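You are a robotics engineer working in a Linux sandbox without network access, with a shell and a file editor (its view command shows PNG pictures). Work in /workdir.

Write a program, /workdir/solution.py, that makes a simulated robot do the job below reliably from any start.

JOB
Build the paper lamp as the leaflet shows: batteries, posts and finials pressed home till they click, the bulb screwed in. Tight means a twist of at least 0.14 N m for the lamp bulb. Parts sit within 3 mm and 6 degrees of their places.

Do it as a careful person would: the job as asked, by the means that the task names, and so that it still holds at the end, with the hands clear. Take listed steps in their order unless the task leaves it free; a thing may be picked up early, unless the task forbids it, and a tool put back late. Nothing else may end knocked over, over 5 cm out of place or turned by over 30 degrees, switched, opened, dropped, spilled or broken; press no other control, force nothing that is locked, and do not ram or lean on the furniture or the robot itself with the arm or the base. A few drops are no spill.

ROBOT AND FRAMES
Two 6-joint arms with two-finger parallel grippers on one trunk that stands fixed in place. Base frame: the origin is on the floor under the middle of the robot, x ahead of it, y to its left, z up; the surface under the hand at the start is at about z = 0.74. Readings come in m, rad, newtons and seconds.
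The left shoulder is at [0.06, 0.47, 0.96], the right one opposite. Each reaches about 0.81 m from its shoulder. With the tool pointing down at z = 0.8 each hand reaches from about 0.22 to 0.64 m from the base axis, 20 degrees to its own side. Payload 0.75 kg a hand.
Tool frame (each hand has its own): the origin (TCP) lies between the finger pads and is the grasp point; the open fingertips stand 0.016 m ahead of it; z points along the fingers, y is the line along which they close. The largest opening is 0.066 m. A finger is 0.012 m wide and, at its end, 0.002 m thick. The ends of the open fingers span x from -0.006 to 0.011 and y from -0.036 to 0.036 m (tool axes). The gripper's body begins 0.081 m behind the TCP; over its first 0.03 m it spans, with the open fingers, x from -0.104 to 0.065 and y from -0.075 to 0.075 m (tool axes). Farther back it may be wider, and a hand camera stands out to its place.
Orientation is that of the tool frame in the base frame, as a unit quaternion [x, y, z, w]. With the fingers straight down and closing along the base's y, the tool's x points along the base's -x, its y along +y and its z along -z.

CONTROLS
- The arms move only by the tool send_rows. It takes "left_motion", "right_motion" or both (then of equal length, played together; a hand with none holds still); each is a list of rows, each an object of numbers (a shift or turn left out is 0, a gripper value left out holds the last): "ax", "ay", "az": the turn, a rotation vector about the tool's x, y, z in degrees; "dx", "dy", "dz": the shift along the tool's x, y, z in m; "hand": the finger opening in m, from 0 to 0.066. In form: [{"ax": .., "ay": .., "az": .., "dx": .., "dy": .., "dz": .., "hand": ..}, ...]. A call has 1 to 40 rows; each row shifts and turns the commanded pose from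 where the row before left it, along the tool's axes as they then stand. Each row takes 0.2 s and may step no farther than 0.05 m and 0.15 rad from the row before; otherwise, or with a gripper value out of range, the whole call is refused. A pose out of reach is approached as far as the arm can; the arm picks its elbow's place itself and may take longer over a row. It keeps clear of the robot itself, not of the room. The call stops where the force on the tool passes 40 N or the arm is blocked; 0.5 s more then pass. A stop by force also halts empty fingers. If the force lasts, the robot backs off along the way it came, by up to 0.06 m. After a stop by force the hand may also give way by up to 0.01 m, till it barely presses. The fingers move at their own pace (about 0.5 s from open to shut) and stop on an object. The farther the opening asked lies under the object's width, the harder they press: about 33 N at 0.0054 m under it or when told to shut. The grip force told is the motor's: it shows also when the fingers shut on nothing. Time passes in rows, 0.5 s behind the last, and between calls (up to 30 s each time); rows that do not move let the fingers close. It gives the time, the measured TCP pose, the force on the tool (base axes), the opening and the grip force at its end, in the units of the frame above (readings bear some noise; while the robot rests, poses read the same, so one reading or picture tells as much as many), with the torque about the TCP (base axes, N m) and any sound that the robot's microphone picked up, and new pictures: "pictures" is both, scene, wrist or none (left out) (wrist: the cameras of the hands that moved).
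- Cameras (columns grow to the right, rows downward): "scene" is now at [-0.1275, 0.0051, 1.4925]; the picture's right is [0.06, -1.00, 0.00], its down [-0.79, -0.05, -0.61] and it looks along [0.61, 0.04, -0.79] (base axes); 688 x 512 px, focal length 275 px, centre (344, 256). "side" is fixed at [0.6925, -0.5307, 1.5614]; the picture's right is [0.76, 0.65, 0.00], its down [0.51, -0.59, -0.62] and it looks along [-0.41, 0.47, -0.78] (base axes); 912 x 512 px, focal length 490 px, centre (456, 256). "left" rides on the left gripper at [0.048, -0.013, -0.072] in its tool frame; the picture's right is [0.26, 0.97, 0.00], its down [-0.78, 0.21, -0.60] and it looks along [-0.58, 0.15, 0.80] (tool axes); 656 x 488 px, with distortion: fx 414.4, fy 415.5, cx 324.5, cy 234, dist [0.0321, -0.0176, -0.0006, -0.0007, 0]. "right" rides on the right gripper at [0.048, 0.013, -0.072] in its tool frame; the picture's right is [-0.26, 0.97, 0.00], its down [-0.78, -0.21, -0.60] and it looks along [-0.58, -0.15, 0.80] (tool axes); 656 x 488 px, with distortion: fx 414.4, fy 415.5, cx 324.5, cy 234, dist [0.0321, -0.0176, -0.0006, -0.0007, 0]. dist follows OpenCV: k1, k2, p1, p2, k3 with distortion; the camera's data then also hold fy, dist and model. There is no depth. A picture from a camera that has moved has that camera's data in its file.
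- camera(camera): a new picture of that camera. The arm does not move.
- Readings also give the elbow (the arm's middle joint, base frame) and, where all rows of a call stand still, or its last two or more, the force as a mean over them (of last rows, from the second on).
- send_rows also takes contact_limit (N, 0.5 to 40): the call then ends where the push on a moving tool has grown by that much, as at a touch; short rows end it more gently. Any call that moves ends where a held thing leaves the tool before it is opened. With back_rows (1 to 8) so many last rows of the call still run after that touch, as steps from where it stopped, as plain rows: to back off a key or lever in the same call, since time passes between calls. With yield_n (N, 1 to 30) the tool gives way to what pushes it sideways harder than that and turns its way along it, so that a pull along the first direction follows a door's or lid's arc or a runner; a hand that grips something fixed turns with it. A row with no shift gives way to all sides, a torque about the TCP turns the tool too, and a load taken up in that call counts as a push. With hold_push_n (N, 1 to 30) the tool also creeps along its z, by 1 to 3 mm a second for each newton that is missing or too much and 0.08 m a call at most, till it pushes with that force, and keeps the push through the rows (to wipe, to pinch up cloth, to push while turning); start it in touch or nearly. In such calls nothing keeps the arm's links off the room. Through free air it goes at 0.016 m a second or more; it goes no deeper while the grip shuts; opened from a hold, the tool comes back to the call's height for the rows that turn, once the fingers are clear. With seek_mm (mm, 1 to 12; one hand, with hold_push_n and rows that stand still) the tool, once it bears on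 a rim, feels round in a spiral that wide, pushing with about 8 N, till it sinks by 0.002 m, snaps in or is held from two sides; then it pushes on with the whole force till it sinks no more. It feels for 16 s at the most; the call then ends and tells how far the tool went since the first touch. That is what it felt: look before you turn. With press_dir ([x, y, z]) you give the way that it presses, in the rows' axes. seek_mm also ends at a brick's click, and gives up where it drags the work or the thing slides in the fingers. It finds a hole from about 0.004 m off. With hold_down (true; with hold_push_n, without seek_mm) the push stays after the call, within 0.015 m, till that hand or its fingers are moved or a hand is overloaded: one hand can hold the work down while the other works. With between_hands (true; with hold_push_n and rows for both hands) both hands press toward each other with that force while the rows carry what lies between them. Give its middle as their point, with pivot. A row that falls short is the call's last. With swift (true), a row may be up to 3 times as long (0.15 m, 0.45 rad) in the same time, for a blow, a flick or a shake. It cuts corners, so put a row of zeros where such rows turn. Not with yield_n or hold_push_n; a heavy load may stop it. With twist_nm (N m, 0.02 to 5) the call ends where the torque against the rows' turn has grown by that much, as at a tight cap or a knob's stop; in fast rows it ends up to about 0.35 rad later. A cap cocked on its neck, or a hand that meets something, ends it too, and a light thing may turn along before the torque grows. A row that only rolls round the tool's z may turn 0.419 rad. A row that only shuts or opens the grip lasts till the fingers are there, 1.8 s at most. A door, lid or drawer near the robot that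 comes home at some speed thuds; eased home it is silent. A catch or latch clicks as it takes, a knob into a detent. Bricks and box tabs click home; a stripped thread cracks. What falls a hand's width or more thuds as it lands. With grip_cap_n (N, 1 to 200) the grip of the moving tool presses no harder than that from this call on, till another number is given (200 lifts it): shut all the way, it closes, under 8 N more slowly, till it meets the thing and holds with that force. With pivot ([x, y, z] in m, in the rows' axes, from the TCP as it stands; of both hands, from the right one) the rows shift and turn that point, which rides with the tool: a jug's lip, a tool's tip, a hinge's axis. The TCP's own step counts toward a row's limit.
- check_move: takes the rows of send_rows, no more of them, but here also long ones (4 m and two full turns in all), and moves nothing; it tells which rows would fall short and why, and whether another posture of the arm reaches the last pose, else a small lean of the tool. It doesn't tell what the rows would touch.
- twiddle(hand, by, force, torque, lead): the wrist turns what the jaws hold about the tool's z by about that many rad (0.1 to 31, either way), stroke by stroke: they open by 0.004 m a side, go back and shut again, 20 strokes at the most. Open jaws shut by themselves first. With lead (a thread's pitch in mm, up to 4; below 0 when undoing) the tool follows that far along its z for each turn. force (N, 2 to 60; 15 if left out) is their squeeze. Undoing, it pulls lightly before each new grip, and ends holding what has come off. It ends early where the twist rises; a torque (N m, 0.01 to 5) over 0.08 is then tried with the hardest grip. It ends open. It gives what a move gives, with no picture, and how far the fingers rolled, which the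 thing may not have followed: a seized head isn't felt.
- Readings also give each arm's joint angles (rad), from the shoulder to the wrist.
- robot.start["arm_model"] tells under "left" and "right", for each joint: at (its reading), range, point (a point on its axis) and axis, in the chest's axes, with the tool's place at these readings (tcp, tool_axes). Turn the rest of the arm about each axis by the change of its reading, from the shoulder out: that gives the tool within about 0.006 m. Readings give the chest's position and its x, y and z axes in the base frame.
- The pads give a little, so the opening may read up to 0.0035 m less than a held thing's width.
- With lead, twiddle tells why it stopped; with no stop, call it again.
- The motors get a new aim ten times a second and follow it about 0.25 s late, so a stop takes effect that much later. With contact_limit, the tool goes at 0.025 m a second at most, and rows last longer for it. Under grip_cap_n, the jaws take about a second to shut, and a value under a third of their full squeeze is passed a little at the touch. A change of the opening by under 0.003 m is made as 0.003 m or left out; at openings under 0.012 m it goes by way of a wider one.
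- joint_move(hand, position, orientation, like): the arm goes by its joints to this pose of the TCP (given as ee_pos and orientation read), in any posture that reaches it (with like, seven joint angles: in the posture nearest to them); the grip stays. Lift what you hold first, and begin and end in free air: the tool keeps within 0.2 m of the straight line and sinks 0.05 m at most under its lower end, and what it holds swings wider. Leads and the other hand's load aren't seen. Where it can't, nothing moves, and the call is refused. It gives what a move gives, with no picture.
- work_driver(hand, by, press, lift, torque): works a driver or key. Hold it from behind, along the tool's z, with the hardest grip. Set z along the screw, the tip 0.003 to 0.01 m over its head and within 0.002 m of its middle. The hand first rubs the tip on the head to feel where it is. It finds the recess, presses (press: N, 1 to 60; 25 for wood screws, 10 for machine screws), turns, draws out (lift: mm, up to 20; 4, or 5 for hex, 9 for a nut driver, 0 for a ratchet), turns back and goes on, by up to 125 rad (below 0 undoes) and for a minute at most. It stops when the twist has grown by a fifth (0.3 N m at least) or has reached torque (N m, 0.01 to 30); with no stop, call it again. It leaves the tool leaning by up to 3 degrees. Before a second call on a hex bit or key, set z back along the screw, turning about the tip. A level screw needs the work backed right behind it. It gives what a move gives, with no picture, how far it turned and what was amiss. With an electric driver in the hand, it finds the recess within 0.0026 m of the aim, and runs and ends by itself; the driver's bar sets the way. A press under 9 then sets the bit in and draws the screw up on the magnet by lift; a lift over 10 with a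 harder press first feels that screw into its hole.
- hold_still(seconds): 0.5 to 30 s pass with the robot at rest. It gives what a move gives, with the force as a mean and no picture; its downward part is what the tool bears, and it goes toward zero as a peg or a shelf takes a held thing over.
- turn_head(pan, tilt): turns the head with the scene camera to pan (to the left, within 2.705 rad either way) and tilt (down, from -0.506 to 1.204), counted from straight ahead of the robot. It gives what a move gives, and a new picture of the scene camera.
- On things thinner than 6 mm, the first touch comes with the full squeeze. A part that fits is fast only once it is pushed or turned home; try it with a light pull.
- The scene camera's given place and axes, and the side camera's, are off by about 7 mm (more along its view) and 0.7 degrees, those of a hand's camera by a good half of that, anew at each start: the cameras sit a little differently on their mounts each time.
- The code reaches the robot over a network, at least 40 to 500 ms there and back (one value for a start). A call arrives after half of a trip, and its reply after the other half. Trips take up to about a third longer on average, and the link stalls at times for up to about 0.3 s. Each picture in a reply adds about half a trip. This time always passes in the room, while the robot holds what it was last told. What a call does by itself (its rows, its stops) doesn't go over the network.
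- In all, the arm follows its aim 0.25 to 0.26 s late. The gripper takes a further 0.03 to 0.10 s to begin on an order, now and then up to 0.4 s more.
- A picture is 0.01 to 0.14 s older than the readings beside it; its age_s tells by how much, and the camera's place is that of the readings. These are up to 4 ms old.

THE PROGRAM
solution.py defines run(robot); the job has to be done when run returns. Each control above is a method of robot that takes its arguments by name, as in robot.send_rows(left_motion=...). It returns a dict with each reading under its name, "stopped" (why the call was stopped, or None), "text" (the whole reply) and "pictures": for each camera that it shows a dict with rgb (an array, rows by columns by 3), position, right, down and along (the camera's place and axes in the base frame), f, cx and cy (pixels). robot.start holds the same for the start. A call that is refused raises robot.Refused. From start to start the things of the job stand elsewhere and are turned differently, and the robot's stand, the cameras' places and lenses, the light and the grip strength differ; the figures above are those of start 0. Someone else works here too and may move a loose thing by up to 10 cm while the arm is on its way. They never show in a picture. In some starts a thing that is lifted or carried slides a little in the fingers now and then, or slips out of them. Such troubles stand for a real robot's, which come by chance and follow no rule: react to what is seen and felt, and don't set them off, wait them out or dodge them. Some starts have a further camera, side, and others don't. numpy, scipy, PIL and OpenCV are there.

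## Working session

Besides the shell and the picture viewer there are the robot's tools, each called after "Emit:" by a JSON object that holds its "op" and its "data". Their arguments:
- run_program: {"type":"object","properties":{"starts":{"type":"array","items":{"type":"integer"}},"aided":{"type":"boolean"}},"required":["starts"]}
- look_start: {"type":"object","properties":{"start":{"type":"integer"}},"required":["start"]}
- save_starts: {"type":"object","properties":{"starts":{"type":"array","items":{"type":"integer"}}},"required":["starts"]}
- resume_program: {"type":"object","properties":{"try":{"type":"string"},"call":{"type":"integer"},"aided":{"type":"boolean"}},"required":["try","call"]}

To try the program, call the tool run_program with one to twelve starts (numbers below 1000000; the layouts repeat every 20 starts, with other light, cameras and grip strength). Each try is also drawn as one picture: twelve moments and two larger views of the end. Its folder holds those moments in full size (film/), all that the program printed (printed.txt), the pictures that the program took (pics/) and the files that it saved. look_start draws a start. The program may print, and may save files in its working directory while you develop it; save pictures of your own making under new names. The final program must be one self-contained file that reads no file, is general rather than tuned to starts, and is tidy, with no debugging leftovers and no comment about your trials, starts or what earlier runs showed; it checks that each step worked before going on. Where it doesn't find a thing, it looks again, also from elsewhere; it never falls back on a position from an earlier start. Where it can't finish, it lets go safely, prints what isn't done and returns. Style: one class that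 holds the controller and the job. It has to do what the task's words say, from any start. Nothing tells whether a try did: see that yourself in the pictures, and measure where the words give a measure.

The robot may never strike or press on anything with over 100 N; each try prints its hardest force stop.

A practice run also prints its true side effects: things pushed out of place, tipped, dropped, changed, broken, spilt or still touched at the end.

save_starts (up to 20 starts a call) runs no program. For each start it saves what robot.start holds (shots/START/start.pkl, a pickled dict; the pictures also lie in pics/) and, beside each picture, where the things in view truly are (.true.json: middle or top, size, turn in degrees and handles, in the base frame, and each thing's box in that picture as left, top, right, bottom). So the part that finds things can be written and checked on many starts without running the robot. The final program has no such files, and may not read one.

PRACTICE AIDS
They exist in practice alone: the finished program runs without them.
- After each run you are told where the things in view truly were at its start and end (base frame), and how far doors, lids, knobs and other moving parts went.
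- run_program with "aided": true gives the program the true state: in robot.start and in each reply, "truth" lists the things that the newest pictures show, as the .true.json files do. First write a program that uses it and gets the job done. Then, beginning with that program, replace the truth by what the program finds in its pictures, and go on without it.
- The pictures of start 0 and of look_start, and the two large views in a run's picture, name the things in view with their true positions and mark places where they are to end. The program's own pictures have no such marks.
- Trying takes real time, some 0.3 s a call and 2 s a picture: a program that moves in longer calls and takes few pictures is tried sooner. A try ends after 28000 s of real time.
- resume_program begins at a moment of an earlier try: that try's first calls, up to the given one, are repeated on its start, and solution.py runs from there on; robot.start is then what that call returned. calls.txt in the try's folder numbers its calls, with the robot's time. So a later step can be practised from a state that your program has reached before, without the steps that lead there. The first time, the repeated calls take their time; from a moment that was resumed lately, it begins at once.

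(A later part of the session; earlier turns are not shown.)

```bash
cd /workdir; cat src/ways.py src/core.py
```

```text
# ---------------------------------------------------------------- how the parts are handled

PAD = np.array([0.003, 0.0, 0.011])
BACK = 0.04
STROKE = np.arange(24) / 10


def grips(spots, leans, headings=(0.0,), rolls=(0.0,)):
    """Poses of the tool on a part, each with its merit. A spot is (x, y, z, how deep in the jaws, merit)."""
    return [(merit - 2 * abs(roll), pose(R, (x, y, z) - R @ [PAD[0], 0, depth])) for x, y, z, depth, merit in spots
            for heading in headings for lean in leans for roll in rolls
            for R in (tool_axes(heading, lean) @ rz(roll), tool_axes(heading, lean) @ rz(roll + np.pi))]


def handling(kind, turns, **traits):
    """Tells how a part is gripped and put in.

    It looks the same in so many turns about its axis. It is free of its holder at lift above its rest. It touches
    the lamp from entry above its seat, and is clear of it from hover. Pressed with push, it clicks."""
    vars(kind).update({'ways': np.array([pose(rz(2 * np.pi * k / turns)) for k in range(turns)]), 'twist': 0.012, 'squeeze': 200, 'push': 0, 'lift': 0.03,
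                       'hover': traits['entry'], 'span': 0.0, 'lays': 1, 'askew': 0.15, **traits})
    kind.seats = [seat if np.ndim(seat) == 2 else shift(*seat) for seat in traits.get('seats', ())]


TENTHS = np.arange(30) / 10
handling(BATTERY, 24, width=0.0136, opening=0.024, entry=0.02, push=14, askew=0.3, seats=[(x, y, 0.01) for x, y in WELLS],
         grips=grips([(0, 0, 0.04, 0.0115, 0)], TENTHS[5:12])
         + grips([(0, 0, z, 0.0115, 0) for z in (0.009, 0.025, 0.041)], TENTHS[12:24:2])
         + grips([(0, 0, z, 0.0135, -1) for z in (0.005, 0.045)], TENTHS[9:23:2]))
handling(BULB, 24, width=0.04, opening=0.052, entry=0.015, squeeze=22, askew=0.55, twist=0.04, seats=[(0, 0, 0.03)],
         grips=grips([(0, 0, 0.049, 0.009, 0)], TENTHS[5:12]) + grips([(0, 0, 0.049, 0.009, 0)], TENTHS[2:24:3], rolls=(-0.6, -0.3, 0, 0.3, 0.6)))
handling(POST, 4, width=0.02, opening=0.034, entry=0.017, push=12, lift=0.035,
         seats=[(x, y, 0.013) for x, y in CORNERS[[1, 0, 3, 2]] * PITCH],
         grips=grips([(0, 0, z, 0.007, -15 * (z - 0.05)) for z in (0.05, 0.07, 0.09, 0.11, 0.13)], TENTHS[8:17]))
handling(PANEL, 2, width=0.005, opening=0.02, entry=0.134, hover=0.158, lift=0.035, span=0.054,
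         seats=[pose(rz(turn)) @ shift(0, PITCH, BASE_TOP) for turn in (-np.pi / 2, 0, np.pi, np.pi / 2)],
         grips=grips([(-x, 0, 0.127, 0.011, -25 * abs(x)) for x in (-0.015, 0, 0.015, 0.028, 0.04)], TENTHS[2:14]))
handling(FRAME, 4, width=0.0306, opening=0.046, entry=0.024, span=0.06, seats=[(0, 0, 0.164)],
         grips=grips([(0, y, 0.006, 0.007, 0) for y in (-0.0607, 0.0607)], TENTHS[5:11]))
handling(FINIAL, 24, width=0.0176, opening=0.03, entry=0.012, push=12, seats=[(x, y, 0.176) for x, y in CORNERS * PITCH],
         grips=grips([(0, 0, 0.0115, 0.01, 0)], np.r_[TENTHS[2:11], TENTHS[11:24:2]]), lays=2)
handling(ROOF, 4, width=0.0175, opening=0.034, entry=0.008, span=0.044, seats=[(0, 0, 0.168)],
         grips=grips([(0, 0, 0.0325, 0.0115, 0)], TENTHS[3:11], ALL_WAYS[:6]))
handling(BASE, 24, width=0.026, opening=0.04, entry=0.0, lift=0.0, grips=grips([(0, 0, 0.039, 0.011, 0)], TENTHS[5:11]))


# ---------------------------------------------------------------- the controller and the job

TABLE_HEIGHT = 0.749
ROOT, ZERO, FLEX, WOBBLE = slice(0, 6), slice(6, 12), slice(12, 15), slice(15, 21)
WOBBLE_SIGMAS = np.array([0.0005] * 3 + [0.002] * 3)
FIT_FLOOR = np.array([0.0001] * 3 + [0.0007] * 3)
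SURVEY = [(-0.03, 0.05, 0.33, 0.7, 1.0), (0, 0, 0.25, 1.5, 0.9), (0, 0, 0.25, 0.0, 0.8), (-0.15, 0, 0.28, 0.4, 1.3),
          (-0.15, 0.25, 0.33, 0.0, 1.45), (-0.02, 0.25, 0.3, -0.5, 1.1), (-0.02, 0.33, 0.3, 1.0, 1.1)]
MEETING_PLACES = [(x, y, z) for x in (-0.16, -0.08) for y in (-0.06, 0.04) for z in (0.08, 0.16, 0.24)]
PARKED = np.array([0.75, -0.45, 1.75, 0.0, 1.65, 0.4])


class Trouble(Exception):
    """A step could not be done as planned."""


def camera_pose(picture):
    u, _, vt = np.linalg.svd(np.array([picture['right'], picture['down'], picture['along']]).T)
    return pose(u @ vt, picture['position'])


class LampBuilder:
    def __init__(self, robot):
        self.robot = robot
        self.rng = np.random.default_rng(0)
        self.covariance = np.zeros((0, 0))
        self.frames = []
        self.stand = shift(-0.5, 0, -TABLE_HEIGHT)
        self.arms = self.left, self.right = [self.make_arm(name) for name in SIDE]
        self.fixtures = [node(model=GROUND), node(model=HOLDERS)]
        self.parts = []
        self.clicked = False
        self.berth = 0.018
        self.take_readings(robot.start)

    # ------------------------------------------------------------ what is known, and how well

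    def enlist(self, covariance):
        """Makes room in the filter for further unknowns and tells where they are."""
        slot = len(self.covariance) + np.arange(len(covariance))
        self.covariance = np.pad(self.covariance, (0, len(slot)))
        self.covariance[np.ix_(slot, slot)] = covariance
        return slot

    def doubt(self, frame, covariance):
        """Forgets how well the place of a frame was known."""
        if frame.slot is None:
            frame.slot = self.enlist(covariance)
            self.frames.append(frame)
        self.covariance[frame.slot] = self.covariance[:, frame.slot] = 0
        self.covariance[np.ix_(frame.slot, frame.slot)] = covariance + 1e-10 * np.eye(6)

    def loosen(self, frame, covariance):
        """Allows for a frame having moved a little."""
        self.covariance[np.ix_(frame.slot, frame.slot)] += covariance

    def make_arm(self, name):
        start, side = self.robot.start, SIDE[name]
        build = start['arm_model'][name]
        shoulder = shift(*np.add(start['chest position'], build['point'][1]))
        read = pose(Rotation.from_quat(start[name + '_orientation']).as_matrix(), start[name + '_ee_pos'])
        read[:3, :3] = forward(side, np.delete(build['at'], 2))[:3, :3]
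        mount = inverse(read) @ camera_pose(start['pictures'][name])
        tool = node(model=GRIPPER)
        arm = Record(name=name, side=side, shoulder=shoulder, mount=mount, tool=tool, camera=node(mount.copy(), tool),
                     fingers=[node(parent=tool, model=one) for one in FINGERS], errors=np.zeros(21), held=None, course=[],
                     joints=np.delete(build['at'], 2), aim=np.delete(build['at'], 2), anchored=False, width=OPEN,
                     lags=LAGS.copy())
        arm.slot = self.enlist(variances([0.014, 0.014, 0.005], [0.008, 0.008, 0.012], [0.018, 0.01, 0.01, 0.04, 0.025, 0.03],
                                         [0.003, 0.01, 0.01], WOBBLE_SIGMAS))
        self.doubt(arm.camera, variances([0.0035] * 3, [0.006] * 3))
        return arm

    def root(self, arm):
        return self.stand @ arm.shoulder @ nudge(arm.errors[ROOT])

    def joint_errors(self, arm, q):
        return arm.errors[ZERO] + np.r_[0, 0, arm.errors[FLEX] * weight_torques(arm.side, q), 0]

    def tool_at(self, arm, q):
        """Where the tool truly is when the joints read so."""
        return self.root(arm) @ forward(arm.side, q + self.joint_errors(arm, q)) @ nudge(arm.errors[WOBBLE])

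    def joints_for(self, arm, T):
        """What the joints read when the tool truly is there."""
        true = backward(arm.side, inverse(self.root(arm)) @ T @ inverse(nudge(arm.errors[WOBBLE])))
        read = true - self.joint_errors(arm, true - arm.errors[ZERO])
        return read if true[2] > ELBOW_OFFSET + 0.05 else np.r_[read[:2], 0, read[3:]]

    def set_joints(self, arm, q):
        """Takes a new reading of the joints; what was learnt of the tool's small local error fades with the way."""
        kept = np.exp(-np.abs(q - arm.joints).max() / 0.5 - 0.02)
        slot = arm.slot[WOBBLE]
        arm.errors[WOBBLE] *= kept
        self.covariance[slot] *= kept
        self.covariance[:, slot] *= kept
        self.covariance[slot, slot] += (1 - kept ** 2) * WOBBLE_SIGMAS ** 2
        arm.joints = q
        arm.tool.T = self.tool_at(arm, q)

    def take_readings(self, reply):
        for arm in self.arms:
            q = np.delete(reply[arm.name + '_joint angles'], 2)
            miss = reply[arm.name + '_ee_pos'] - (arm.shoulder @ forward(arm.side, q))[:3, 3]
            J = jacobian(arm.side, q)[:3]
            self.set_joints(arm, q + J.T @ np.linalg.solve(J @ J.T + 0.003 * np.eye(3), miss))
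            arm.width = reply[arm.name + '_grip_width']
            for side, one in zip((-1, 1), arm.fingers):
                one.T = shift(0, side * arm.width / 2, 0)

    def sensitivity(self, free):
        """How a step of each of these frames follows from the filter's unknowns."""
        G = np.zeros((6 * len(free), len(self.covariance)))
        for k, frame in enumerate(free):
            rows = G[6 * k:6 * k + 6]
            arm = next((arm for arm in self.arms if arm.tool is frame), None)
            if arm is None:
                rows[:, frame.slot] = np.eye(6)
                continue
            q = arm.joints + self.joint_errors(arm, arm.joints)
            T = forward(arm.side, q)
            J = adjoint(pose(T[:3, :3].T)) @ jacobian(arm.side, q)
            rows[:, arm.slot] = np.c_[adjoint(inverse(T)), J, J[:, 2:5] * weight_torques(arm.side, q), np.eye(6)]
        return G

    def uncertainty(self, free):
        G = self.sensitivity(free)
        return G @ self.covariance @ G.T

    def absorb(self, free, start, posterior):
        """Takes a fit of the free frames, begun at these poses, into the filter."""
        G = self.sensitivity(free)
        prior, unit = G @ self.covariance @ G.T, np.eye(len(G))
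        step = np.concatenate([offset(T, frame.T) for T, frame in zip(start, free)])
        information = np.linalg.inv(posterior) - np.linalg.inv(prior)
        floor = np.linalg.inv(unit + information * np.tile(FIT_FLOOR, len(free)) ** 2)
        gain = self.covariance @ G.T @ np.linalg.inv(unit + floor @ information @ prior) @ floor
        change = gain @ np.linalg.solve(posterior, step)
        self.covariance -= gain @ information @ G @ self.covariance
        self.covariance = (self.covariance + self.covariance.T) / 2
        for T, frame in zip(start, free):
            frame.T = T
        for frame in self.frames:
            frame.T = frame.T @ nudge(change[frame.slot])
        for arm in self.arms:
            arm.errors += change[arm.slot]
            arm.tool.T = self.tool_at(arm, arm.joints)

    def holder(self, part):
        return next((arm for arm in self.arms if arm.held is part), None)

    def add_part(self, kind, T, covariance):
        part = node(T, model=kind)
        part.done = False
        self.doubt(part, covariance)
        self.parts.append(part)
        return part

    # ------------------------------------------------------------ seeing

    def bodies(self):
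        return self.fixtures + self.parts + [body for arm in self.arms for body in (arm.tool, *arm.fingers)]

    def snap(self, arm):
        picture = self.robot.camera(camera=arm.name)['pictures'][arm.name]
        self.set_joints(arm, backward(arm.side, inverse(arm.shoulder) @ camera_pose(picture) @ inverse(arm.mount)))
        view = make_view(picture, arm.camera)
        view.arm = arm
        return view

    def scene(self, view, traced):
        return view, [body for body in self.bodies() if body is not view.arm.tool], traced

    def refit(self, scenes, free, sought=(), least=0.4, reaches=(6, 4, 2.5)):
        """Fits the free frames to the scenes, and keeps the fit if the pictures bear it out.

        Each of sought is a frame that may be far off, with the bodies by which it is found."""
        start, covariance = [frame.T.copy() for frame in free], self.uncertainty(free)
        for frame, marks in sought:
            sights = [edges(view, shown, [body for body in shown if marks(body)]) for view, shown, _ in scenes]
            search(sights, [frame], self.uncertainty([frame]), self.rng)
        result = fit(scenes, free, start, covariance, reaches)
        result.good = support(result)[0] > least
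        if result.good:
            self.absorb(free, start, result.covariance)
        else:
            for T, frame in zip(start, free):
                frame.T = T
        return result

    def register(self, views, focus=()):
        """Improves the places of the hands and the parts by these views; those in focus may be far off."""
        landmarks = self.fixtures + [part for part in self.parts if not self.holder(part) and not among(part, focus)]
        sought = [(view.arm.tool, lambda body: among(body, landmarks)) for view in views
                  if np.diag(self.uncertainty([view.arm.tool]))[3:].max() > 0.006 ** 2]
        sought += [(part, lambda body, part=part: body is part) for part in focus]
        scenes = [self.scene(view, self.fixtures + self.parts + self.other(view.arm).fingers) for view in views]
        return self.refit(scenes, [arm.tool for arm in self.arms] + [view.camera for view in views] + self.parts, sought)

    def measure_mount(self, arm):
        """Finds how the camera sits on the hand from the outlines of the fingers at several openings."""
        scenes = []
        for width in (0.02, 0.04, OPEN):
            self.send(arm, [{'hand': width}])
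            fingers = [node(one.T, arm.tool, one.model) for one in arm.fingers]
            scenes.append((self.snap(arm), fingers, fingers))
        for _ in range(4):
            result = self.refit(scenes, [arm.camera], [(arm.camera, lambda body: True)], 0.7, (10, 6, 4, 2.5))
            if result.good:
                break
        return result

    def resting_doubt(self, kind, T, across, turn):
        """The covariance of a part that rests on something level."""
        heart = pose(at=apply(T, kind.heart))
        A = adjoint(inverse(T) @ heart)
        return A @ variances(across, across, 0.001, 0.04, 0.04, turn) @ A.T

    def wanted(self):
        return [kind for kind, count in STOCK if sum(part.model is kind for part in self.parts) < count]

    def discover(self, view):
        """Seeks the missing parts in patches of their colour that the model does not explain."""
        _, bodies, _ = self.scene(view, [])
        grid = np.stack(np.meshgrid(*(np.arange(1.0, n - 1, 3) for n in view.size)), -1)
        material = cast(view, bodies, grid.reshape(-1, 2))[1].reshape(grid.shape[:2])
        if (material == MATERIAL['mat']).sum() < 300:
            return
        view.balance = np.median(sample(view.tone, grid)[material == MATERIAL['mat']], 0)
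        likely = unlikeness(view, grid).argmin(-1)
        C = placed(view.camera)
        for kind in self.wanted():
            mask = (likely == MATERIAL[kind.colour]) & np.isin(material, (MATERIAL['mat'], MATERIAL['table']))
            mask = cv2.morphologyEx(mask.astype(np.uint8), cv2.MORPH_OPEN, np.ones((2, 2), np.uint8), anchor=(0, 0))
            _, _, stats, middles = cv2.connectedComponentsWithStats(mask)
< truncated lines 284-307 >
...))[0]

            x = np.array([0, 0, max(turns, key=lambda turn: gain((0, 0, turn)))], float)
            x, gained = climb(gain, x, np.array([0.004, 0.004, 0.16 * (len(turns) > 1)]))
            if gained > most:
                best, most = trial(x), gained
        if best is None:
            return
        start, covariance = best.T.copy(), self.resting_doubt(kind, best.T, 0.003, 0.1) + 1e-9 * np.eye(6)
        share, _ = support(fit([(view, bodies + [best], [best])], [best], [start], covariance))
        gained, shown, whole = explains(patch, best)
        self.note('identify', kind.name, best.T[:3, 3], best.T[:3, 2], share, gained / max(shown, 1e-9), shown / max(whole, 1e-9))
        if share > 0.62 and shown > 0.8 * whole and gained > 0.45 * shown:
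            self.add_part(kind, best.T, self.resting_doubt(kind, best.T, 0.0015, 0.05))

    def forget(self, part):
        self.parts = [other for other in self.parts if other is not part]

    def look(self, *arms, focus=()):
        return self.register([self.snap(arm) for arm in arms], focus)

    def scan(self, arm):
        """Looks for the missing parts."""
        result = self.look(arm)
        if result.good and self.wanted():
            self.discover(result.sights[0].view)

    def note(self, *things):
        pass

    def locate_kit(self):
        """Finds the kit in the head camera's picture, and so the robot's place in the kit's frame."""
        picture = self.robot.camera(camera='scene')['pictures']['scene']
        kit = node(shift(0.5, 0, TABLE_HEIGHT))
        view = make_view(picture, node(camera_pose(picture)))
        layout = [node(T, kit, kind) for kind, T in [(GROUND, pose()), (HOLDERS, pose())] + LAYOUT]
        hands = [node(inverse(self.stand) @ placed(body), None, body.model) for body in self.bodies()[2:]]
        seen = edges(view, layout, layout)
        pick = self.rng.choice(np.flatnonzero(seen.differs), 300)
        points = np.array([apply(layout[body].T, point) for body, point in zip(seen.body[pick], seen.local[pick])])
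        places = np.stack(np.meshgrid(np.arange(0.3, 0.71, 0.012), np.arange(-0.25, 0.25, 0.012), TABLE_HEIGHT), -1).reshape(-1, 3)
        tone, trials = cv2.GaussianBlur(view.tone, (0, 0), 1.5), []
        for turn in np.arange(-0.45, 0.46, 0.05):
            uv = pixels(view, apply(inverse(view.camera.T), places[:, None] + points @ rz(turn).T))
            scores = contrast(tone, uv, seen, pick, 3).mean(1)
            trials.append((scores.max(), pose(rz(turn), places[scores.argmax()])))
        kit.T = max(trials, key=lambda trial: trial[0])[1]
        free, start = [kit, view.camera], [kit.T.copy(), view.camera.T.copy()]
        covariance = variances([0.02, 0.02, 0.005, 1e-4, 1e-4, 0.05], [0.005, 0.005, 0.008], [0.01] * 3)
        search([edges(view, layout + hands, layout)], free, covariance, self.rng)
        result = fit([(view, layout + hands, layout)], free, start, covariance, reaches=(3, 2.5, 2))
        self.stand = inverse(kit.T)
        for kind, T in LAYOUT:
            self.add_part(kind, T.copy(), variances(kind.play))
        self.base = self.parts[0]
        for arm in self.arms:
            arm.tool.T = self.tool_at(arm, arm.joints)
        return result

    # ------------------------------------------------------------ moving

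    def play(self, arm, path, width=None, rest=0, force=0.0, free=True, **options):
        """Sends the arm through these joint readings, aiming past each by what the joints' friction takes.

        The force (one for all, or one for each step) is pressed straight down with. In free air the miss is learnt."""
        aim, anchor, lag, rows = arm.aim, arm.joints, arm.aim - arm.joints, []
        arm.lags = LAGS + (arm.lags - LAGS) * np.exp(-np.abs(path[-1] - anchor).max())
        way = np.zeros(6)
        for q, push in zip(path, np.broadcast_to(force, len(path))):
            load = -push * jacobian(arm.side, q)[2] / STIFFNESS
            going = np.abs(q - anchor) > 0.0004
            way, anchor = np.where(going, np.sign(q - anchor), way), np.where(going, q, anchor)
            if push:
                lag = np.clip(arm.lags.mean(0) + load, *arm.lags)
            lag = np.where(going, np.where(way > 0, *arm.lags[::-1]), lag)
            rows += rows_between(arm.side, aim, anchor + lag + load)
            aim = anchor + lag + load
        rows += [{} for _ in range(rest)]
        if width is not None:
            rows[0]['hand'] = float(width)
        arm.aim = aim
        reply = self.send(arm, rows, **options)
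        if free and not reply['stopped']:
            arm.lags += (anchor - arm.joints) * [way < 0, way > 0]
            arm.lags = np.clip(arm.lags, LAGS - DEAD_BAND - 0.004, LAGS + DEAD_BAND + 0.004)
        return reply

    def send(self, arm, rows, **options):
        for first in range(0, len(rows), 40):
            reply = self.robot.send_rows(**{arm.name + '_motion': rows[first:first + 40]}, pictures='none', **options)
            self.take_readings(reply)
            self.clicked |= 'snap' in reply['text'] or 'click' in reply['text']
            short = 'out of reach' in reply['text']
            if short or reply['stopped'] or 'is now the measured one' in reply['text']:
                arm.aim, arm.anchored = arm.joints, False
                self.berth += 0.005 * ("robot's body" in reply['text'])
                if short:
                    raise Trouble('the arm fell short')
                break
        return reply

    def anchor(self, arm):
        """Sets the robot's aim outright, so that the rows, which only tell steps, go on from a known pose."""
        T = arm.shoulder @ forward(arm.side, arm.aim)
        self.take_readings(self.robot.joint_move(
            hand=arm.name, position=T[:3, 3].tolist(), orientation=Rotation.from_matrix(T[:3, :3]).as_quat().tolist(),
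            like=np.insert(arm.aim, 2, 0).tolist()))
        arm.anchored = True

    def relax(self, arm):
        """Takes all push off the arm, so that it neither presses nor creeps."""
        aim, arm.aim = arm.aim, arm.joints + arm.lags.mean(0)
        self.send(arm, rows_between(arm.side, aim, arm.aim))

    def line(self, arm, start, goal, step=0.01):
        """Joint readings along a straight way of the tool."""
        turn, way = offset(start, goal)[3:], goal[:3, 3] - start[:3, 3]
        count = int(max(np.linalg.norm(way), 0.12 * np.linalg.norm(turn)) / step + 1)
        path = np.array([self.joints_for(arm, pose(start[:3, :3] @ expm(turn * t), start[:3, 3] + way * t))
                         for t in np.linspace(0, 1, count + 1)])
        if min(map(slack, path[1:])) < -0.04 or np.abs(np.diff(path, axis=0)).max() > 0.6:
            raise Trouble('a straight way is out of reach')
        return path[1:]

    def glide(self, arm, *goals, step=0.01, **options):
        return self.play(arm, np.vstack([self.line(arm, *leg, step) for leg in zip((arm.tool.T, *goals), goals)]), **options)

    def settle(self, arm, goal, point, tolerance, run_up=0.0):
        """Moves the tool till the given point of it is near enough to its goal.

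        After a run-up from above, the joints' play is taken up for going on down."""
        for _ in range(4):
            self.glide(arm, *[shift(0, 0, run_up) @ goal] * (run_up > 0), goal, rest=1)
            if np.linalg.norm((apply(goal, point) - apply(arm.tool.T, point)) / tolerance) < 1:
                break

    def surroundings(self, arm, without=(), other_arm=True):
        other = self.other(arm)
        things = [(placed(body), body.model.boxes) for body in self.fixtures + self.parts
                  if not among(body, without) and body is not arm.held and (other_arm or body is not other.held)]
        things.append((LEAFLET, [box(0.02, 0, 0.18, 0.04, 0.5, 0.4)]))
        things.append((self.root(arm) @ inverse(arm.shoulder) @ shift(self.berth, 0, self.berth), [PLATFORM]))
        if other_arm:
            for T, q in [(other.tool.T, other.joints)] + [(T, self.joints_for(other, T)) for T in other.course]:
                things += hand_boxes(T, other.width)
                things += [(pose(at=middle), [box(0, 0, 0, 0.1, 0.1, 0.1, 0.05)]) for middle in self.forearm(other, q)]
        return obstacles(things)

    def other(self, arm):
        return self.left if arm is self.right else self.right

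    def forearm(self, arm, q):
        points = apply(self.root(arm), chain(arm.side, q + arm.errors[ZERO])[1])
        return np.linspace(points[2], points[3], 7)

    def skin(self, arm, width=None):
        """Spheres on the fingers and on what they hold, in the tool's frame."""
        spheres = [fingers_skin(arm.width if width is None else width)]
        if arm.held is not None:
            spheres.append(moved(arm.held.T, shell(arm.held.model.boxes, 0.012)))
        return np.vstack(spheres)

    def clearance(self, arm, q, things, skin, T=None):
        T = self.tool_at(arm, q) if T is None else T
        return min(gap(moved(T, skin), things), gap(moved(T, GRIPPER_SKIN), things),
                   gap(np.c_[self.forearm(arm, q), np.full(7, 0.04)], things))

    def route(self, arm, goal, things, skin):
        """Joint readings that lead clear of things to the goal, closer together where the way is narrow."""
        start = arm.joints
        ends = [(self.tool_at(arm, q)[:3, 3], self.clearance(arm, q, things, skin)) for q in (start, goal)]

        def leg(a, b, margin):
            span = max(np.linalg.norm(jacobian(arm.side, q)[:3] @ (b - a)) + 0.12 * np.abs(b - a)[3:].sum() for q in (a, b))
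            span = max(span, 0.33 * np.linalg.norm(offset(forward(arm.side, a), forward(arm.side, b))[3:]), 1e-6)
            path, t, room = [], 0.0, self.clearance(arm, a, things, skin)
            while t < 1:
                t = min(t + np.clip(0.9 * room, 0.006, 0.045) / span, 1.0)
                path.append(a + t * (b - a))
                T = self.tool_at(arm, path[-1])
                room = self.clearance(arm, path[-1], things, skin, T)
                if room < min(margin, *(0.8 * least - 0.001 + 0.1 * np.linalg.norm(T[:3, 3] - at) for at, least in ends)):
                    return None
            return path

        def raised(q, height):
            T = shift(0, 0, height) @ self.tool_at(arm, q)
            inward = (self.root(arm)[:3, 3] - T[:3, 3]) * [1, 1, 0]
            options = (self.joints_for(arm, shift(*(k * inward)) @ T) for k in (0, 0.03, 0.07, 0.12, 0.2))
            return next((via for via in options if slack(via) > 0), q)

        def follow(corners, margin):
            path = []
            for a, b in zip(corners, corners[1:]):
                steps = leg(a, b, margin)
                if steps is None:
                    return None
                path += steps + steps[-1:]
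            return path[:-1]

        def detours(margin):
            yield [start, goal]
            for height in (0.03, 0.06, 0.1, 0.15, 0.2):
                a, b = raised(start, height), raised(goal, height)
                yield from ([start, b, goal], [start, a, goal], [start, a, b, goal])
            trees = [[start]], [[goal]]
            for turn in range(160):
                tree, facing = trees[turn % 2], trees[1 - turn % 2]
                way = tree[int(len(tree) * self.rng.random() ** 0.5)]
                via = raised(way[-1], self.rng.uniform(0, 0.06))
                via = via + self.rng.uniform(0, 0.6) * (PARKED - via) + self.rng.normal(0, 0.3 * self.rng.random(), 6)
                if slack(via) > 0 and leg(way[-1], via, margin):
                    tree.append(way + [via])
                    rest = min(facing, key=lambda other: np.abs(other[-1] - via)[:3].sum())
                    if leg(via, rest[-1], margin):
                        yield (tree[-1] + rest[::-1])[::-1 if turn % 2 else 1]

        paths = (follow(corners, margin) for margin in (0.025, 0.01) for corners in detours(margin))
        return next((path for path in paths if path is not None), None)

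    def travel(self, arm, goal, width=None):
        """Takes the arm through free air to these joint readings, with the other arm out of the way if need be."""
        skin = self.skin(arm) if width is None else np.vstack([self.skin(arm), self.skin(arm, width)])
        things, other = self.surroundings(arm), self.other(arm)
        blocked = self.clearance(arm, goal, things, skin) < min(
            0.012, self.clearance(arm, goal, self.surroundings(arm, other_arm=False), skin) - 1e-6)
        path = None if blocked else self.route(arm, goal, things, skin)
        if path is None and not other.course and np.abs(other.joints - PARKED).max() > 0.1 and goal is not PARKED:
            self.travel(other, PARKED)
            path = self.route(arm, goal, self.surroundings(arm), skin)
        if path is None:
            raise Trouble('no free way for the arm')
        self.play(arm, path, width)
        if not arm.anchored:
            self.anchor(arm)

    def vantage(self, arm, points, distance, liking, without=()):
        """Joint readings from which the arm's camera sees these points, in the direction that is liked best."""
        target, options = np.mean(points, 0), []
        wrist, shoulder = apply(inverse(arm.camera.T), (0, 0, -HAND)), self.root(arm)[:3, 3]
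        for heading, pitch, roll, farther in self.rng.uniform((-np.pi, 0.05, -np.pi, 0), (np.pi, 1.55, np.pi, 1), (6000, 4)):
            axes = rz(heading) @ ry(np.pi / 2 + pitch) @ rz(roll)
            eye = target - distance * (1 + farther ** 2) * axes[:, 2]
            if np.linalg.norm(eye + axes @ wrist - shoulder) < UPPER_ARM + FOREARM - 0.008:
                options.append((liking(axes[:, 2]) - 0.6 * farther ** 2, pose(axes, eye) @ inverse(arm.camera.T)))
            if len(options) == 700:
                break
        options = [(merit, T, self.joints_for(arm, T)) for merit, T in options]
        options = [(merit - 0.06 * np.abs(q - arm.joints).sum(), T, q) for merit, T, q in options if slack(q) > 0.06]
        things, skin, best = self.surroundings(arm, other_arm=bool(self.other(arm).course)), self.skin(arm, OPEN), None
        bodies = [body for body in self.bodies() if not rides_on(body, arm.tool) and not among(body, without)]
        for merit, T, q in sorted(options, key=lambda option: -option[0]):
            if best is not None and merit < best[0]:
                break
            if self.clearance(arm, q, things, skin) > 0.025:
                view = Record(camera=node(T @ arm.camera.T), f=np.full(2, 400.0), centre=np.full(2, 240.0), size=np.full(2, 480))
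                ahead = apply(inverse(view.camera.T), points)
                merit -= 3 * np.mean(cast(view, bodies, pixels(view, ahead))[0] < ahead[:, 2] - 0.004)
                if best is None or merit > best[0]:
                    best = merit, q
        if best is None:
            raise Trouble('no place to look from')
        return best[1]
```

```bash
cd /workdir; cat src/job.py
```

```text
    # ------------------------------------------------------------ planning

    def best_pose(self, arm, poses, kind, rise, things, margin):
        """Of these poses of the tool, the merit and number of the one where a part is best taken or left."""
        options, best = [], None
        for number, T in enumerate(poses):
            stops = [self.joints_for(arm, T)]
            if slack(stops[0]) > 20 * margin:
                stops += [self.joints_for(arm, near) for near in (T @ shift(0, 0, -BACK), shift(0, 0, rise) @ T)]
                if min(map(slack, stops)) > 20 * margin and np.ptp(stops, axis=0).max() < 1.4:
                    options.append((min(*map(slack, stops), 0.4) / 0.4 + 0.2 * slack(stops[0]), number, stops))
        for ease, number, stops in sorted(options, key=lambda option: -option[0]):
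            if best is not None and ease + 1 < best[0]:
                break
            fingers = moved(shift(*(0.0045 * poses[number][2, :3])), fingers_skin(kind.opening))
            room = min(self.clearance(arm, q, things, fingers) for q in stops)
            if room > margin and (best is None or ease + min(room / 0.008, 1) > best[0]):
                best = ease + min(room / 0.008, 1), number
        return best

    def picks(self, arm, kind, T, choice, things):
        """The grips out of the choice, each turned its best way, with which the arm can take a part that lies at T."""
        found = []
        for bonus, grip in choice:
            turned = [G for G in kind.ways @ grip if abs(T[2] @ G[:, 1]) < kind.askew and T[2] @ G[:, 2] < 0.2]
            best = self.best_pose(arm, [T @ G for G in turned], kind, kind.lift, things, 0.002)
            if best is not None:
                found.append(Record(merit=best[0], arm=arm, grip=turned[best[1]], bonus=bonus))
        return found

    def holds_on(self, part):
        things = self.surroundings(self.left, [part], other_arm=False)
        return [hold for arm in self.arms for hold in self.picks(arm, part.model, part.T, part.model.grips, things)]

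    def ending(self, arm, part, grip, seat, margin):
        """How well the arm can seat a part that it holds so, and turned which way."""
        kind, things = part.model, self.surroundings(arm, [part], other_arm=False)
        goals = seat @ kind.ways
        best = self.best_pose(arm, [self.base.T @ goal @ grip for goal in goals], kind, kind.hover + 0.02, things, margin)
        return best and (best[0], goals[best[1]])

    def plan(self, part, holds, seat, margin):
        """The best of these holds on a part for getting it to its seat, with the step that follows from it."""
        plans = [Record(merit=hold.merit + hold.bonus + end[0], part=part, hold=hold, step=partial(self.seat, hold.arm, end[1]))
                 for hold in holds for end in [self.ending(hold.arm, part, hold.grip, seat, margin)] if end]
        if not plans and holds:
            ends = [Record(merit=bonus + end[0], arm=arm, grip=grip) for arm in self.arms for bonus, grip in part.model.grips
                    for end in [self.ending(arm, part, grip, seat, 0.0025)] if end]
            holds, ends = (sorted(options, key=lambda option: -option.merit) for options in (holds, ends))
            plans = (self.plan_rests if part.model.rests else self.plan_passes)(part, holds, ends, margin)
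        return max(plans, key=lambda plan: plan.merit, default=None)

    def plan_rests(self, part, holds, ends, margin):
        """Ways to lay the part down on the mat so that it can be taken anew with one of these grips."""
        kind, plans = part.model, []
        things = self.surroundings(self.left, [part], other_arm=False)
        spots = [(x, y) for x in np.arange(-0.215, 0.07, 0.015) for y in np.arange(-0.37, 0.38, 0.015)
                 if gap(np.array([[x, y, 0.02, 0.0], [x, y, 0.04, 0.0]]), self.without_ground(things), 0.1) > kind.radius + 0.01]
        for trial in range(3000):
            if len(plans) * trial > 1500:
                break
            R, height, _ = kind.rests[self.rng.integers(kind.lays)]
            T = pose(rz(self.rng.uniform(0, 2 * np.pi)) @ R, (*self.rng.choice(spots), height)) @ shift(*-np.array(kind.heart))
            hold = holds[int(len(holds) * self.rng.random() ** 2)]
            for put in self.picks(hold.arm, kind, T, [(0, self.squared(hold.grip))], things):
                later = [pick.merit + end.merit for end in ends[:10] for pick in self.picks(end.arm, kind, T, [(0, end.grip)], things)]
                if later:
                    plans.append(Record(merit=(hold.merit + put.merit + max(later)) / 2 - 4, part=part, hold=hold,
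                                        step=partial(self.lay_down, hold.arm, T @ put.grip @ inverse(hold.grip))))
        return plans

    @staticmethod
    def without_ground(things):
        return Record(**{name: value[len(GROUND.boxes):] for name, value in vars(things).items()})

    @staticmethod
    def squared(grip):
        """The grip turned about the part's axis so that the jaws close along the part's y."""
        return pose(rz(np.arctan2(grip[0, 1], grip[1, 1]))) @ grip

    def plan_passes(self, part, holds, ends, margin):
        """Ways to pass the part to the other hand, which takes it with one of these grips."""
        kind, plans = part.model, []
        pairs = [(hold, end, grip) for hold in holds for end in ends if end.arm is not hold.arm for grip in kind.ways @ end.grip]
        things = [self.surroundings(arm, [part], other_arm=False) for arm in self.arms]
        taker = np.vstack([fingers_skin(kind.opening), GRIPPER_SKIN])
        for hold, end, grip in sorted(pairs, key=lambda pair: -pair[0].merit - pair[1].merit):
            if hold.grip[:3, 2] @ grip[:3, 2] > 0.5:
                continue
            if gap(moved(grip, taker), obstacles(hand_boxes(hold.grip, kind.opening))) < 0.008 + margin:
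                continue
            places = []
            for x, y, z in MEETING_PLACES:
                for turn in ALL_WAYS:
                    T = pose(rz(turn), (x, y, z))
                    stops = [(arm, self.joints_for(arm, T @ G @ shift(0, 0, -back)))
                             for arm, G in ((hold.arm, hold.grip), (end.arm, grip)) for back in (0, BACK)]
                    places.append((min(slack(q) for _, q in stops), T, stops))
            for ease, T, stops in sorted(places, key=lambda place: -place[0])[:12]:
                room = min(gap(moved(T, shell(kind.boxes, 0.02)), things[0]),
                           *(self.clearance(arm, q, things[0], fingers_skin(kind.opening)) for arm, q in stops))
                if ease > 0.12 and room > 0.02:
                    plans.append(Record(merit=hold.merit + end.merit + min(ease, 0.4) - 4, part=part, hold=hold,
                                        step=partial(self.pass_over, hold.arm, T, grip)))
                    break
            if len(plans) > 3:
                break
        return plans

    # ------------------------------------------------------------ finding

    def survey(self):
        """Finds the kit and the loose parts, and learns the arms' errors on the way."""
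        self.locate_kit()
        for arm in self.arms:
            self.travel(arm, PARKED)
        for arm in self.arms:
            for number, (x, y, distance, heading, pitch) in enumerate(SURVEY):
                wish = rz(arm.side * heading) @ ry(pitch) @ [1, 0, 0]
                self.travel(arm, self.vantage(arm, [(x, -arm.side * y, 0.035)], distance, lambda along: 4 * along @ wish))
                if number == 0:
                    self.measure_mount(arm)
                self.scan(arm)
            self.travel(arm, PARKED)

    def search_for(self, kind, near=None):
        """Looks for a missing part, first round where it was, then all over the mat from changing sides."""
        spots = [] if near is None else [near[:2]] * 3
        spots += [(x, y) for y in (0, -0.2, -0.36, 0.2, 0.36) for x in (-0.16, 0.0)] * 2
        for x, y in spots:
            if not among(kind, self.wanted()):
                return
            arm = self.left if y + self.rng.normal(0, 0.06) > 0 else self.right
            wish = rz(self.rng.uniform(0, 2 * np.pi)) @ ry(1.2) @ [1, 0, 0]
            self.travel(arm, self.vantage(arm, [(x, y, 0.02)], 0.26, lambda along: 4 * along @ wish), OPEN)
            self.scan(arm)

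    def borne_out(self, result, part, least=0.45):
        share, amount = support(result, [part])
        return result.good and share > least and amount > 6

    # ------------------------------------------------------------ handling

    def park(self, arm):
        if np.abs(arm.joints - PARKED).max() > 0.1:
            self.travel(arm, PARKED)

    def pad_doubt(self, part, slide, turn, across=0.0001, twist=0.002):
        """The covariance of a part that may have slid and turned between the pads."""
        A = adjoint(inverse(part.T) @ shift(*PAD))
        return A @ variances(slide, across, slide, twist, turn, twist) @ A.T

    def grasp(self, arm, part, grip):
        """Comes up to the part, sees that it is there, and shuts the jaws on it."""
        kind = part.model
        self.travel(arm, self.joints_for(arm, placed(part) @ grip @ shift(0, 0, -BACK)), kind.opening)
        for back in (BACK, 0.015):
            if back < BACK:
                self.glide(arm, placed(part) @ grip @ shift(0, 0, -back), rest=1)
            giver = self.holder(part)
            if giver:
                self.loosen(part, self.pad_doubt(part, 0.001, 0.02))
            elif kind.rests:
                self.loosen(part, self.resting_doubt(kind, part.T, 0.002, 0.04))
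            if not self.borne_out(self.look(arm, *[giver] * bool(giver), focus=[part]), part, 0.3):
                self.note('NOT THERE')
                raise Trouble(f'the {kind.name} is not where it was')
        self.settle(arm, placed(part) @ grip, PAD, (0.0012, 0.0012, 0.0015))
        self.note('at part', arm.name, (apply(arm.tool.T, PAD) - apply(placed(part) @ grip, PAD)) * 1e3)
        self.send(arm, [{'hand': 0.0}], grip_cap_n=kind.squeeze)
        self.note('closed', arm.width)
        if not -0.004 < arm.width - kind.width < 0.003:
            raise Trouble(f'the jaws missed the {kind.name}')

    def attach(self, arm, part, grip):
        """Enters a part as held. The jaws have centred it and squared it to the pads."""
        pad = shift(*PAD)
        error = offset(arm.tool.T @ pad, placed(part) @ grip @ pad) * [1, 0, 1, 0, 1, 0]
        part.T, part.parent, arm.held = pad @ nudge(error) @ inverse(grip @ pad), arm.tool, part
        self.doubt(part, self.pad_doubt(part, 0.001, 0.02, 0.0004, part.model.twist))

    def let_go(self, arm, opening):
        """Opens the jaws and draws the hand back along its fingers."""
        self.relax(arm)
        self.send(arm, [{'hand': opening}, {}])
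        if arm.held is not None:
            part, arm.held = arm.held, None
            part.T, part.parent = placed(part), None
            self.doubt(part, variances([0.0015] * 3, [0.02] * 3))
        self.glide(arm, arm.tool.T @ shift(0, 0, -BACK))
        arm.course = []

    def take(self, arm, part, grip):
        self.park(self.other(arm))
        self.grasp(arm, part, grip)
        self.attach(arm, part, grip)
        self.glide(arm, shift(0, 0, part.model.lift) @ arm.tool.T, step=0.005, free=False)
        self.see_held(arm, 0.001, 0.03, alone=True)

    def see_held(self, arm, slide=0.0002, turn=0.005, alone=False):
        """Finds anew how the part lies in the jaws, allowing for a slide and a turn since it was last seen."""
        part = arm.held
        for slide, turn in ((slide, turn), (0.005, 0.15)):
            if arm.width < part.model.width - 0.0045:
                raise Trouble(f'the {part.model.name} slipped out')
            self.loosen(part, self.pad_doubt(part, slide, turn))
            if self.borne_out(self.look(*([arm] if alone else self.arms), focus=[part]), part, 0.35):
                break

    def lay_down(self, arm, rest):
        part = arm.held
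        self.travel(arm, self.joints_for(arm, shift(0, 0, 0.03) @ rest @ inverse(part.T)))
        self.see_held(arm, 0.001, 0.03, alone=True)
        self.glide(arm, shift(0, 0, 0.008) @ rest @ inverse(part.T))
        self.glide(arm, shift(0, 0, -0.002) @ rest @ inverse(part.T), rest=1, free=False)
        self.let_go(arm, part.model.opening)
        self.doubt(part, self.resting_doubt(part.model, rest, 0.003, 0.08))
        part.T = rest
        self.look(arm, focus=[part])

    def pass_over(self, giver, place, grip):
        part, taker = giver.held, self.other(giver)
        self.travel(giver, self.joints_for(giver, place @ inverse(part.T)))
        self.relax(giver)
        self.see_held(giver, 0.001, 0.03, alone=True)
        giver.course = [giver.tool.T]
        self.grasp(taker, part, grip)
        self.attach(taker, part, grip)
        giver.held = None
        self.let_go(giver, part.model.opening)
        self.see_held(taker, 0.0005, 0.02)
        taker.course = [taker.tool.T]
        self.park(giver)
        taker.course = []

    def watch(self, arm, points, distance):
        """Brings the other hand's camera to see these points from beside this hand."""
        other, across = self.other(arm), arm.tool.T[:3, 1]
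        self.relax(arm)
        try:
            self.travel(other, self.vantage(other, points, distance, lambda along: 1.5 * abs(along @ across) - 2 * abs(along[2] + 0.45),
                                            [arm.held]), OPEN)
        except Trouble:
            self.note('no observer')
            self.park(other)

    def misfit(self, part, goal):
        """How far the part is beside and above its goal, and how much it leans."""
        D = inverse(self.base.T @ goal) @ placed(part)
        self.note('misfit', part.model.name, (D[:3, 3] * 1e3).round(1), (logm(D[:3, :3]) * 1e3).round(0))
        return Record(beside=np.hypot(*D[:2, 3]), above=D[2, 3], lean=np.hypot(*D[:2, 2]))

    def over(self, arm, goal, height):
        """The pose of the tool that holds its part this high over the goal; a round part keeps its turn."""
        D = shift(0, 0, height) @ self.base.T @ goal
        if len(arm.held.model.ways) > 4:
            D[:3, :3] = upright(placed(arm.held))[:3, :3]
        return D @ inverse(arm.held.T)

    def press(self, arm, force):
        """Presses straight down for a moment."""
        self.play(arm, [arm.joints] * 4, rest=2, force=np.linspace(0.25, 1, 4) * force, free=False)
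        self.note('pressed', force, self.reply[arm.name + '_force'], self.reply[arm.name + '_wrist_torque'], self.clicked)
        self.relax(arm)
        self.loosen(self.base, variances(0.0003, 0.0003, 0, 0, 0, 0.002))

    def enter(self, arm, goal):
        """Brings the held part over its seat and sets it in."""
        part, kind = arm.held, arm.held.model
        self.travel(arm, self.joints_for(arm, shift(0, 0, kind.hover + 0.022) @ self.base.T @ goal @ inverse(part.T)))
        self.glide(arm, self.over(arm, goal, kind.hover + 0.014))
        arm.course = [self.over(arm, goal, height) for height in np.arange(0, kind.hover, 0.04)]
        marks = [(x, 0, kind.entry + z) for x in (-kind.span, kind.span) for z in (0.002, 0.015)]
        self.watch(arm, apply(self.base.T @ goal, marks), 0.15 + kind.span)
        self.see_held(arm, 0.002, 0.04)
        for attempt in range(6):
            for height in sorted({kind.hover, kind.entry}, reverse=True):
                self.glide(arm, self.over(arm, goal, height + 0.007), rest=1)
                self.see_held(arm)
                self.misfit(part, goal)
                self.settle(arm, self.over(arm, goal, height + 0.003), part.T[:3, 3], (0.0006, 0.0006, 0.002), 0.004)
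                self.misfit(part, goal)
            self.glide(arm, self.over(arm, goal, kind.entry - 0.006), step=0.003, rest=1, free=False)
            self.misfit(part, goal)
            if self.misfit(part, goal).above > kind.entry - 0.0035:
                self.press(arm, 5)
            self.see_held(arm, 0.0007, 0.03)
            fit = self.misfit(part, goal)
            if fit.above < kind.entry - 0.0025 and fit.beside < 0.0025 and fit.lean < 0.06:
                return
            self.note('RETRY')
            self.glide(arm, shift(0, 0, 0.012) @ arm.tool.T, free=False)
            self.see_held(arm, 0.0005, 0.02)
        raise Trouble(f'the {kind.name} does not go in')

    def seat(self, arm, goal):
        part, kind = arm.held, arm.held.model
        self.clicked = False
        self.enter(arm, goal)
        if kind is BULB:
            return self.screw_in(arm, BULB.seats[0])
        for _ in range(8):
            above = self.misfit(part, goal).above
            if above < 0.002:
                break
            self.glide(arm, self.over(arm, goal, max(above - 0.04, -0.001)), step=0.005, rest=1, free=False)
            self.see_held(arm, 0.0007, 0.02)
            if above < 0.04:
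                break
        for force in np.array([1, 1.4, 1.8, 2.2]) * kind.push:
            if kind.push and not self.clicked:
                self.press(arm, force)
                self.see_held(arm, 0.0007, 0.01)
                self.misfit(part, goal)
        self.let_go(arm, kind.opening)
        self.look(*self.arms, focus=[part])
        self.misfit(part, goal)
        self.fix(part, goal)

    def fix(self, part, goal):
        """Enters a part as built in."""
        part.T, part.parent, part.done = goal, self.base, True
        self.doubt(part, variances([0.0003] * 3, [0.004] * 3))

    def arc(self, arm, T, turns, width, margin=0.1):
        """Joint readings that swing the tool from T round the socket by these turns, as far as the arm gets."""
        things, path = self.surroundings(arm, [part for part in self.parts if part.model is BULB]), []
        for turn in turns:
            q = self.joints_for(arm, self.base.T @ pose(rz(turn)) @ inverse(self.base.T) @ T)
            if slack(q) < margin or self.clearance(arm, q, things, fingers_skin(width)) < 0.006:
                break
            if path and np.abs(q - path[-1]).max() > 0.35:
                break
            path.append(q)
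        return path

    def screw_in(self, arm, goal):
        """Turns the bulb clockwise stroke by stroke, bearing down so that the base stays, till it is tight."""
        bulb = arm.held
        self.park(self.other(arm))
        for stroke in range(self.strokes):
            path = self.arc(arm, arm.tool.T, -STROKE, BULB.width)
            self.bulb_note('before', arm)
            if path and stroke:
                self.play(arm, [arm.joints] * 2 + path, rest=3, force=5, free=False, **self.twist)
                self.note('stroke', self.squeeze(stroke - 1), len(path), self.reply[arm.name + '_force'], self.reply[arm.name + '_wrist_torque'],
                          'tool', (arm.shoulder @ forward(arm.side, arm.joints))[:3, :3].T @ self.reply[arm.name + '_wrist_torque'], 'lag', (arm.joints - path[-1]) * 1e3)
            self.bulb_note('after', arm)
            self.loosen(self.base, variances(0.002, 0.002, 0, 0, 0, 0.05))
            if stroke:
                bulb.T = shift(0, 0, -0.0007) @ bulb.T
                self.loosen(bulb, variances(0, 0, 0.0007, 0.003, 0.003, 0))
            if stroke == 0:
                self.let_go(arm, BULB.opening)
                bulb.T, bulb.parent = shift(0, 0, 0.008) @ goal, self.base
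                self.doubt(bulb, variances(0.0005, 0.0005, 0.002, 0.03, 0.03, 0.001))
                self.look(arm, focus=[self.base, bulb])
                starts = [(self.arc(one, self.base.T @ goal @ grip, -STROKE, BULB.opening, 0.15), one, grip)
                          for one in self.arms for _, first in BULB.grips[:14] for grip in BULB.ways @ first]
                _, arm, grip = max(starts, key=lambda start: len(start[0]) - 8 * np.hypot(*start[2][:2, 2]))
                self.note('regrip', arm.name, len(_), grip[:3, 2])
                self.park(self.other(arm))
                self.travel(arm, self.joints_for(arm, self.base.T @ goal @ grip @ shift(0, 0, -BACK)), BULB.opening)
            else:
                self.relax(arm)
                self.send(arm, [{'hand': BULB.opening}])
                self.look(arm, focus=[self.base, bulb])
                self.play(arm, self.arc(arm, self.base.T @ shift(*bulb.T[:3, 3]) @ grip, -STROKE, BULB.opening)[::-2])
            self.bulb_note('open', arm)
            self.look(arm, focus=[self.base, bulb])
            self.misfit(bulb, goal)
            self.settle(arm, self.base.T @ shift(*bulb.T[:3, 3]) @ grip, PAD, (0.001, 0.001, 0.0015))
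            self.send(arm, [{'hand': 0.0}], grip_cap_n=self.squeeze(stroke))
        self.let_go(arm, BULB.opening)
        self.fix(bulb, goal)

    def draw_base(self, way):
        """Slides the base over the mat by its socket."""
        goal = shift(*way, 0) @ self.base.T
        hold = max(self.holds_on(self.base), key=lambda hold: hold.merit)
        self.grasp(hold.arm, self.base, hold.grip)
        start = hold.arm.tool.T.copy()
        self.glide(hold.arm, shift(*way, 0) @ start, step=0.004, rest=1, free=False)
        self.base.T = shift(*(hold.arm.tool.T - start)[:2, 3], 0) @ self.base.T
        self.loosen(self.base, variances(0.002, 0.002, 0, 0, 0, 0.03))
        self.let_go(hold.arm, BASE.opening)
        self.look(hold.arm, focus=[self.base])
        self.note('base', self.base.T[:3, 3], logm(self.base.T[:3, :3]))

    # ------------------------------------------------------------ the job

    def advance(self, kind, seat):
        """Does the next step toward getting a part of this kind into the seat."""
        for arm in self.arms:
            if arm.held is not None:
                plan = self.plan(arm.held, [Record(merit=0, bonus=0, arm=arm, grip=inverse(arm.held.T))], seat, 0.0)
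                if plan is None:
                    raise Trouble(f'no way leads on with the {kind.name}')
                self.note('STEP', plan.step.func.__name__, arm.name, plan.merit)
                return plan.step()
        plans = []
        for part in self.parts:
            if part.model is kind and not part.done:
                plans.append(self.plan(part, self.holds_on(part), seat, 0.0025))
        plan = max(filter(None, plans), key=lambda plan: plan.merit, default=None)
        if plan is None:
            raise Trouble(f'no {kind.name} is within reach')
        self.note('TAKE', kind.name, plan.part.T[:3, 3], plan.hold.arm.name, 'z', plan.hold.grip[:3, 2], 'at', apply(plan.hold.grip, PAD), 'flip', plan.hold.grip[2, 0] > 0,
                  plan.step.func.__name__, plan.merit)
        self.take(plan.hold.arm, plan.part, plan.hold.grip)

    def install(self, kind, number):
        for _ in range(8):
            if sum(part.model is kind and part.done for part in self.parts) > number:
                return
            self.advance(kind, kind.seats[number])
        raise Trouble(f'the {kind.name} could not be put in')
```

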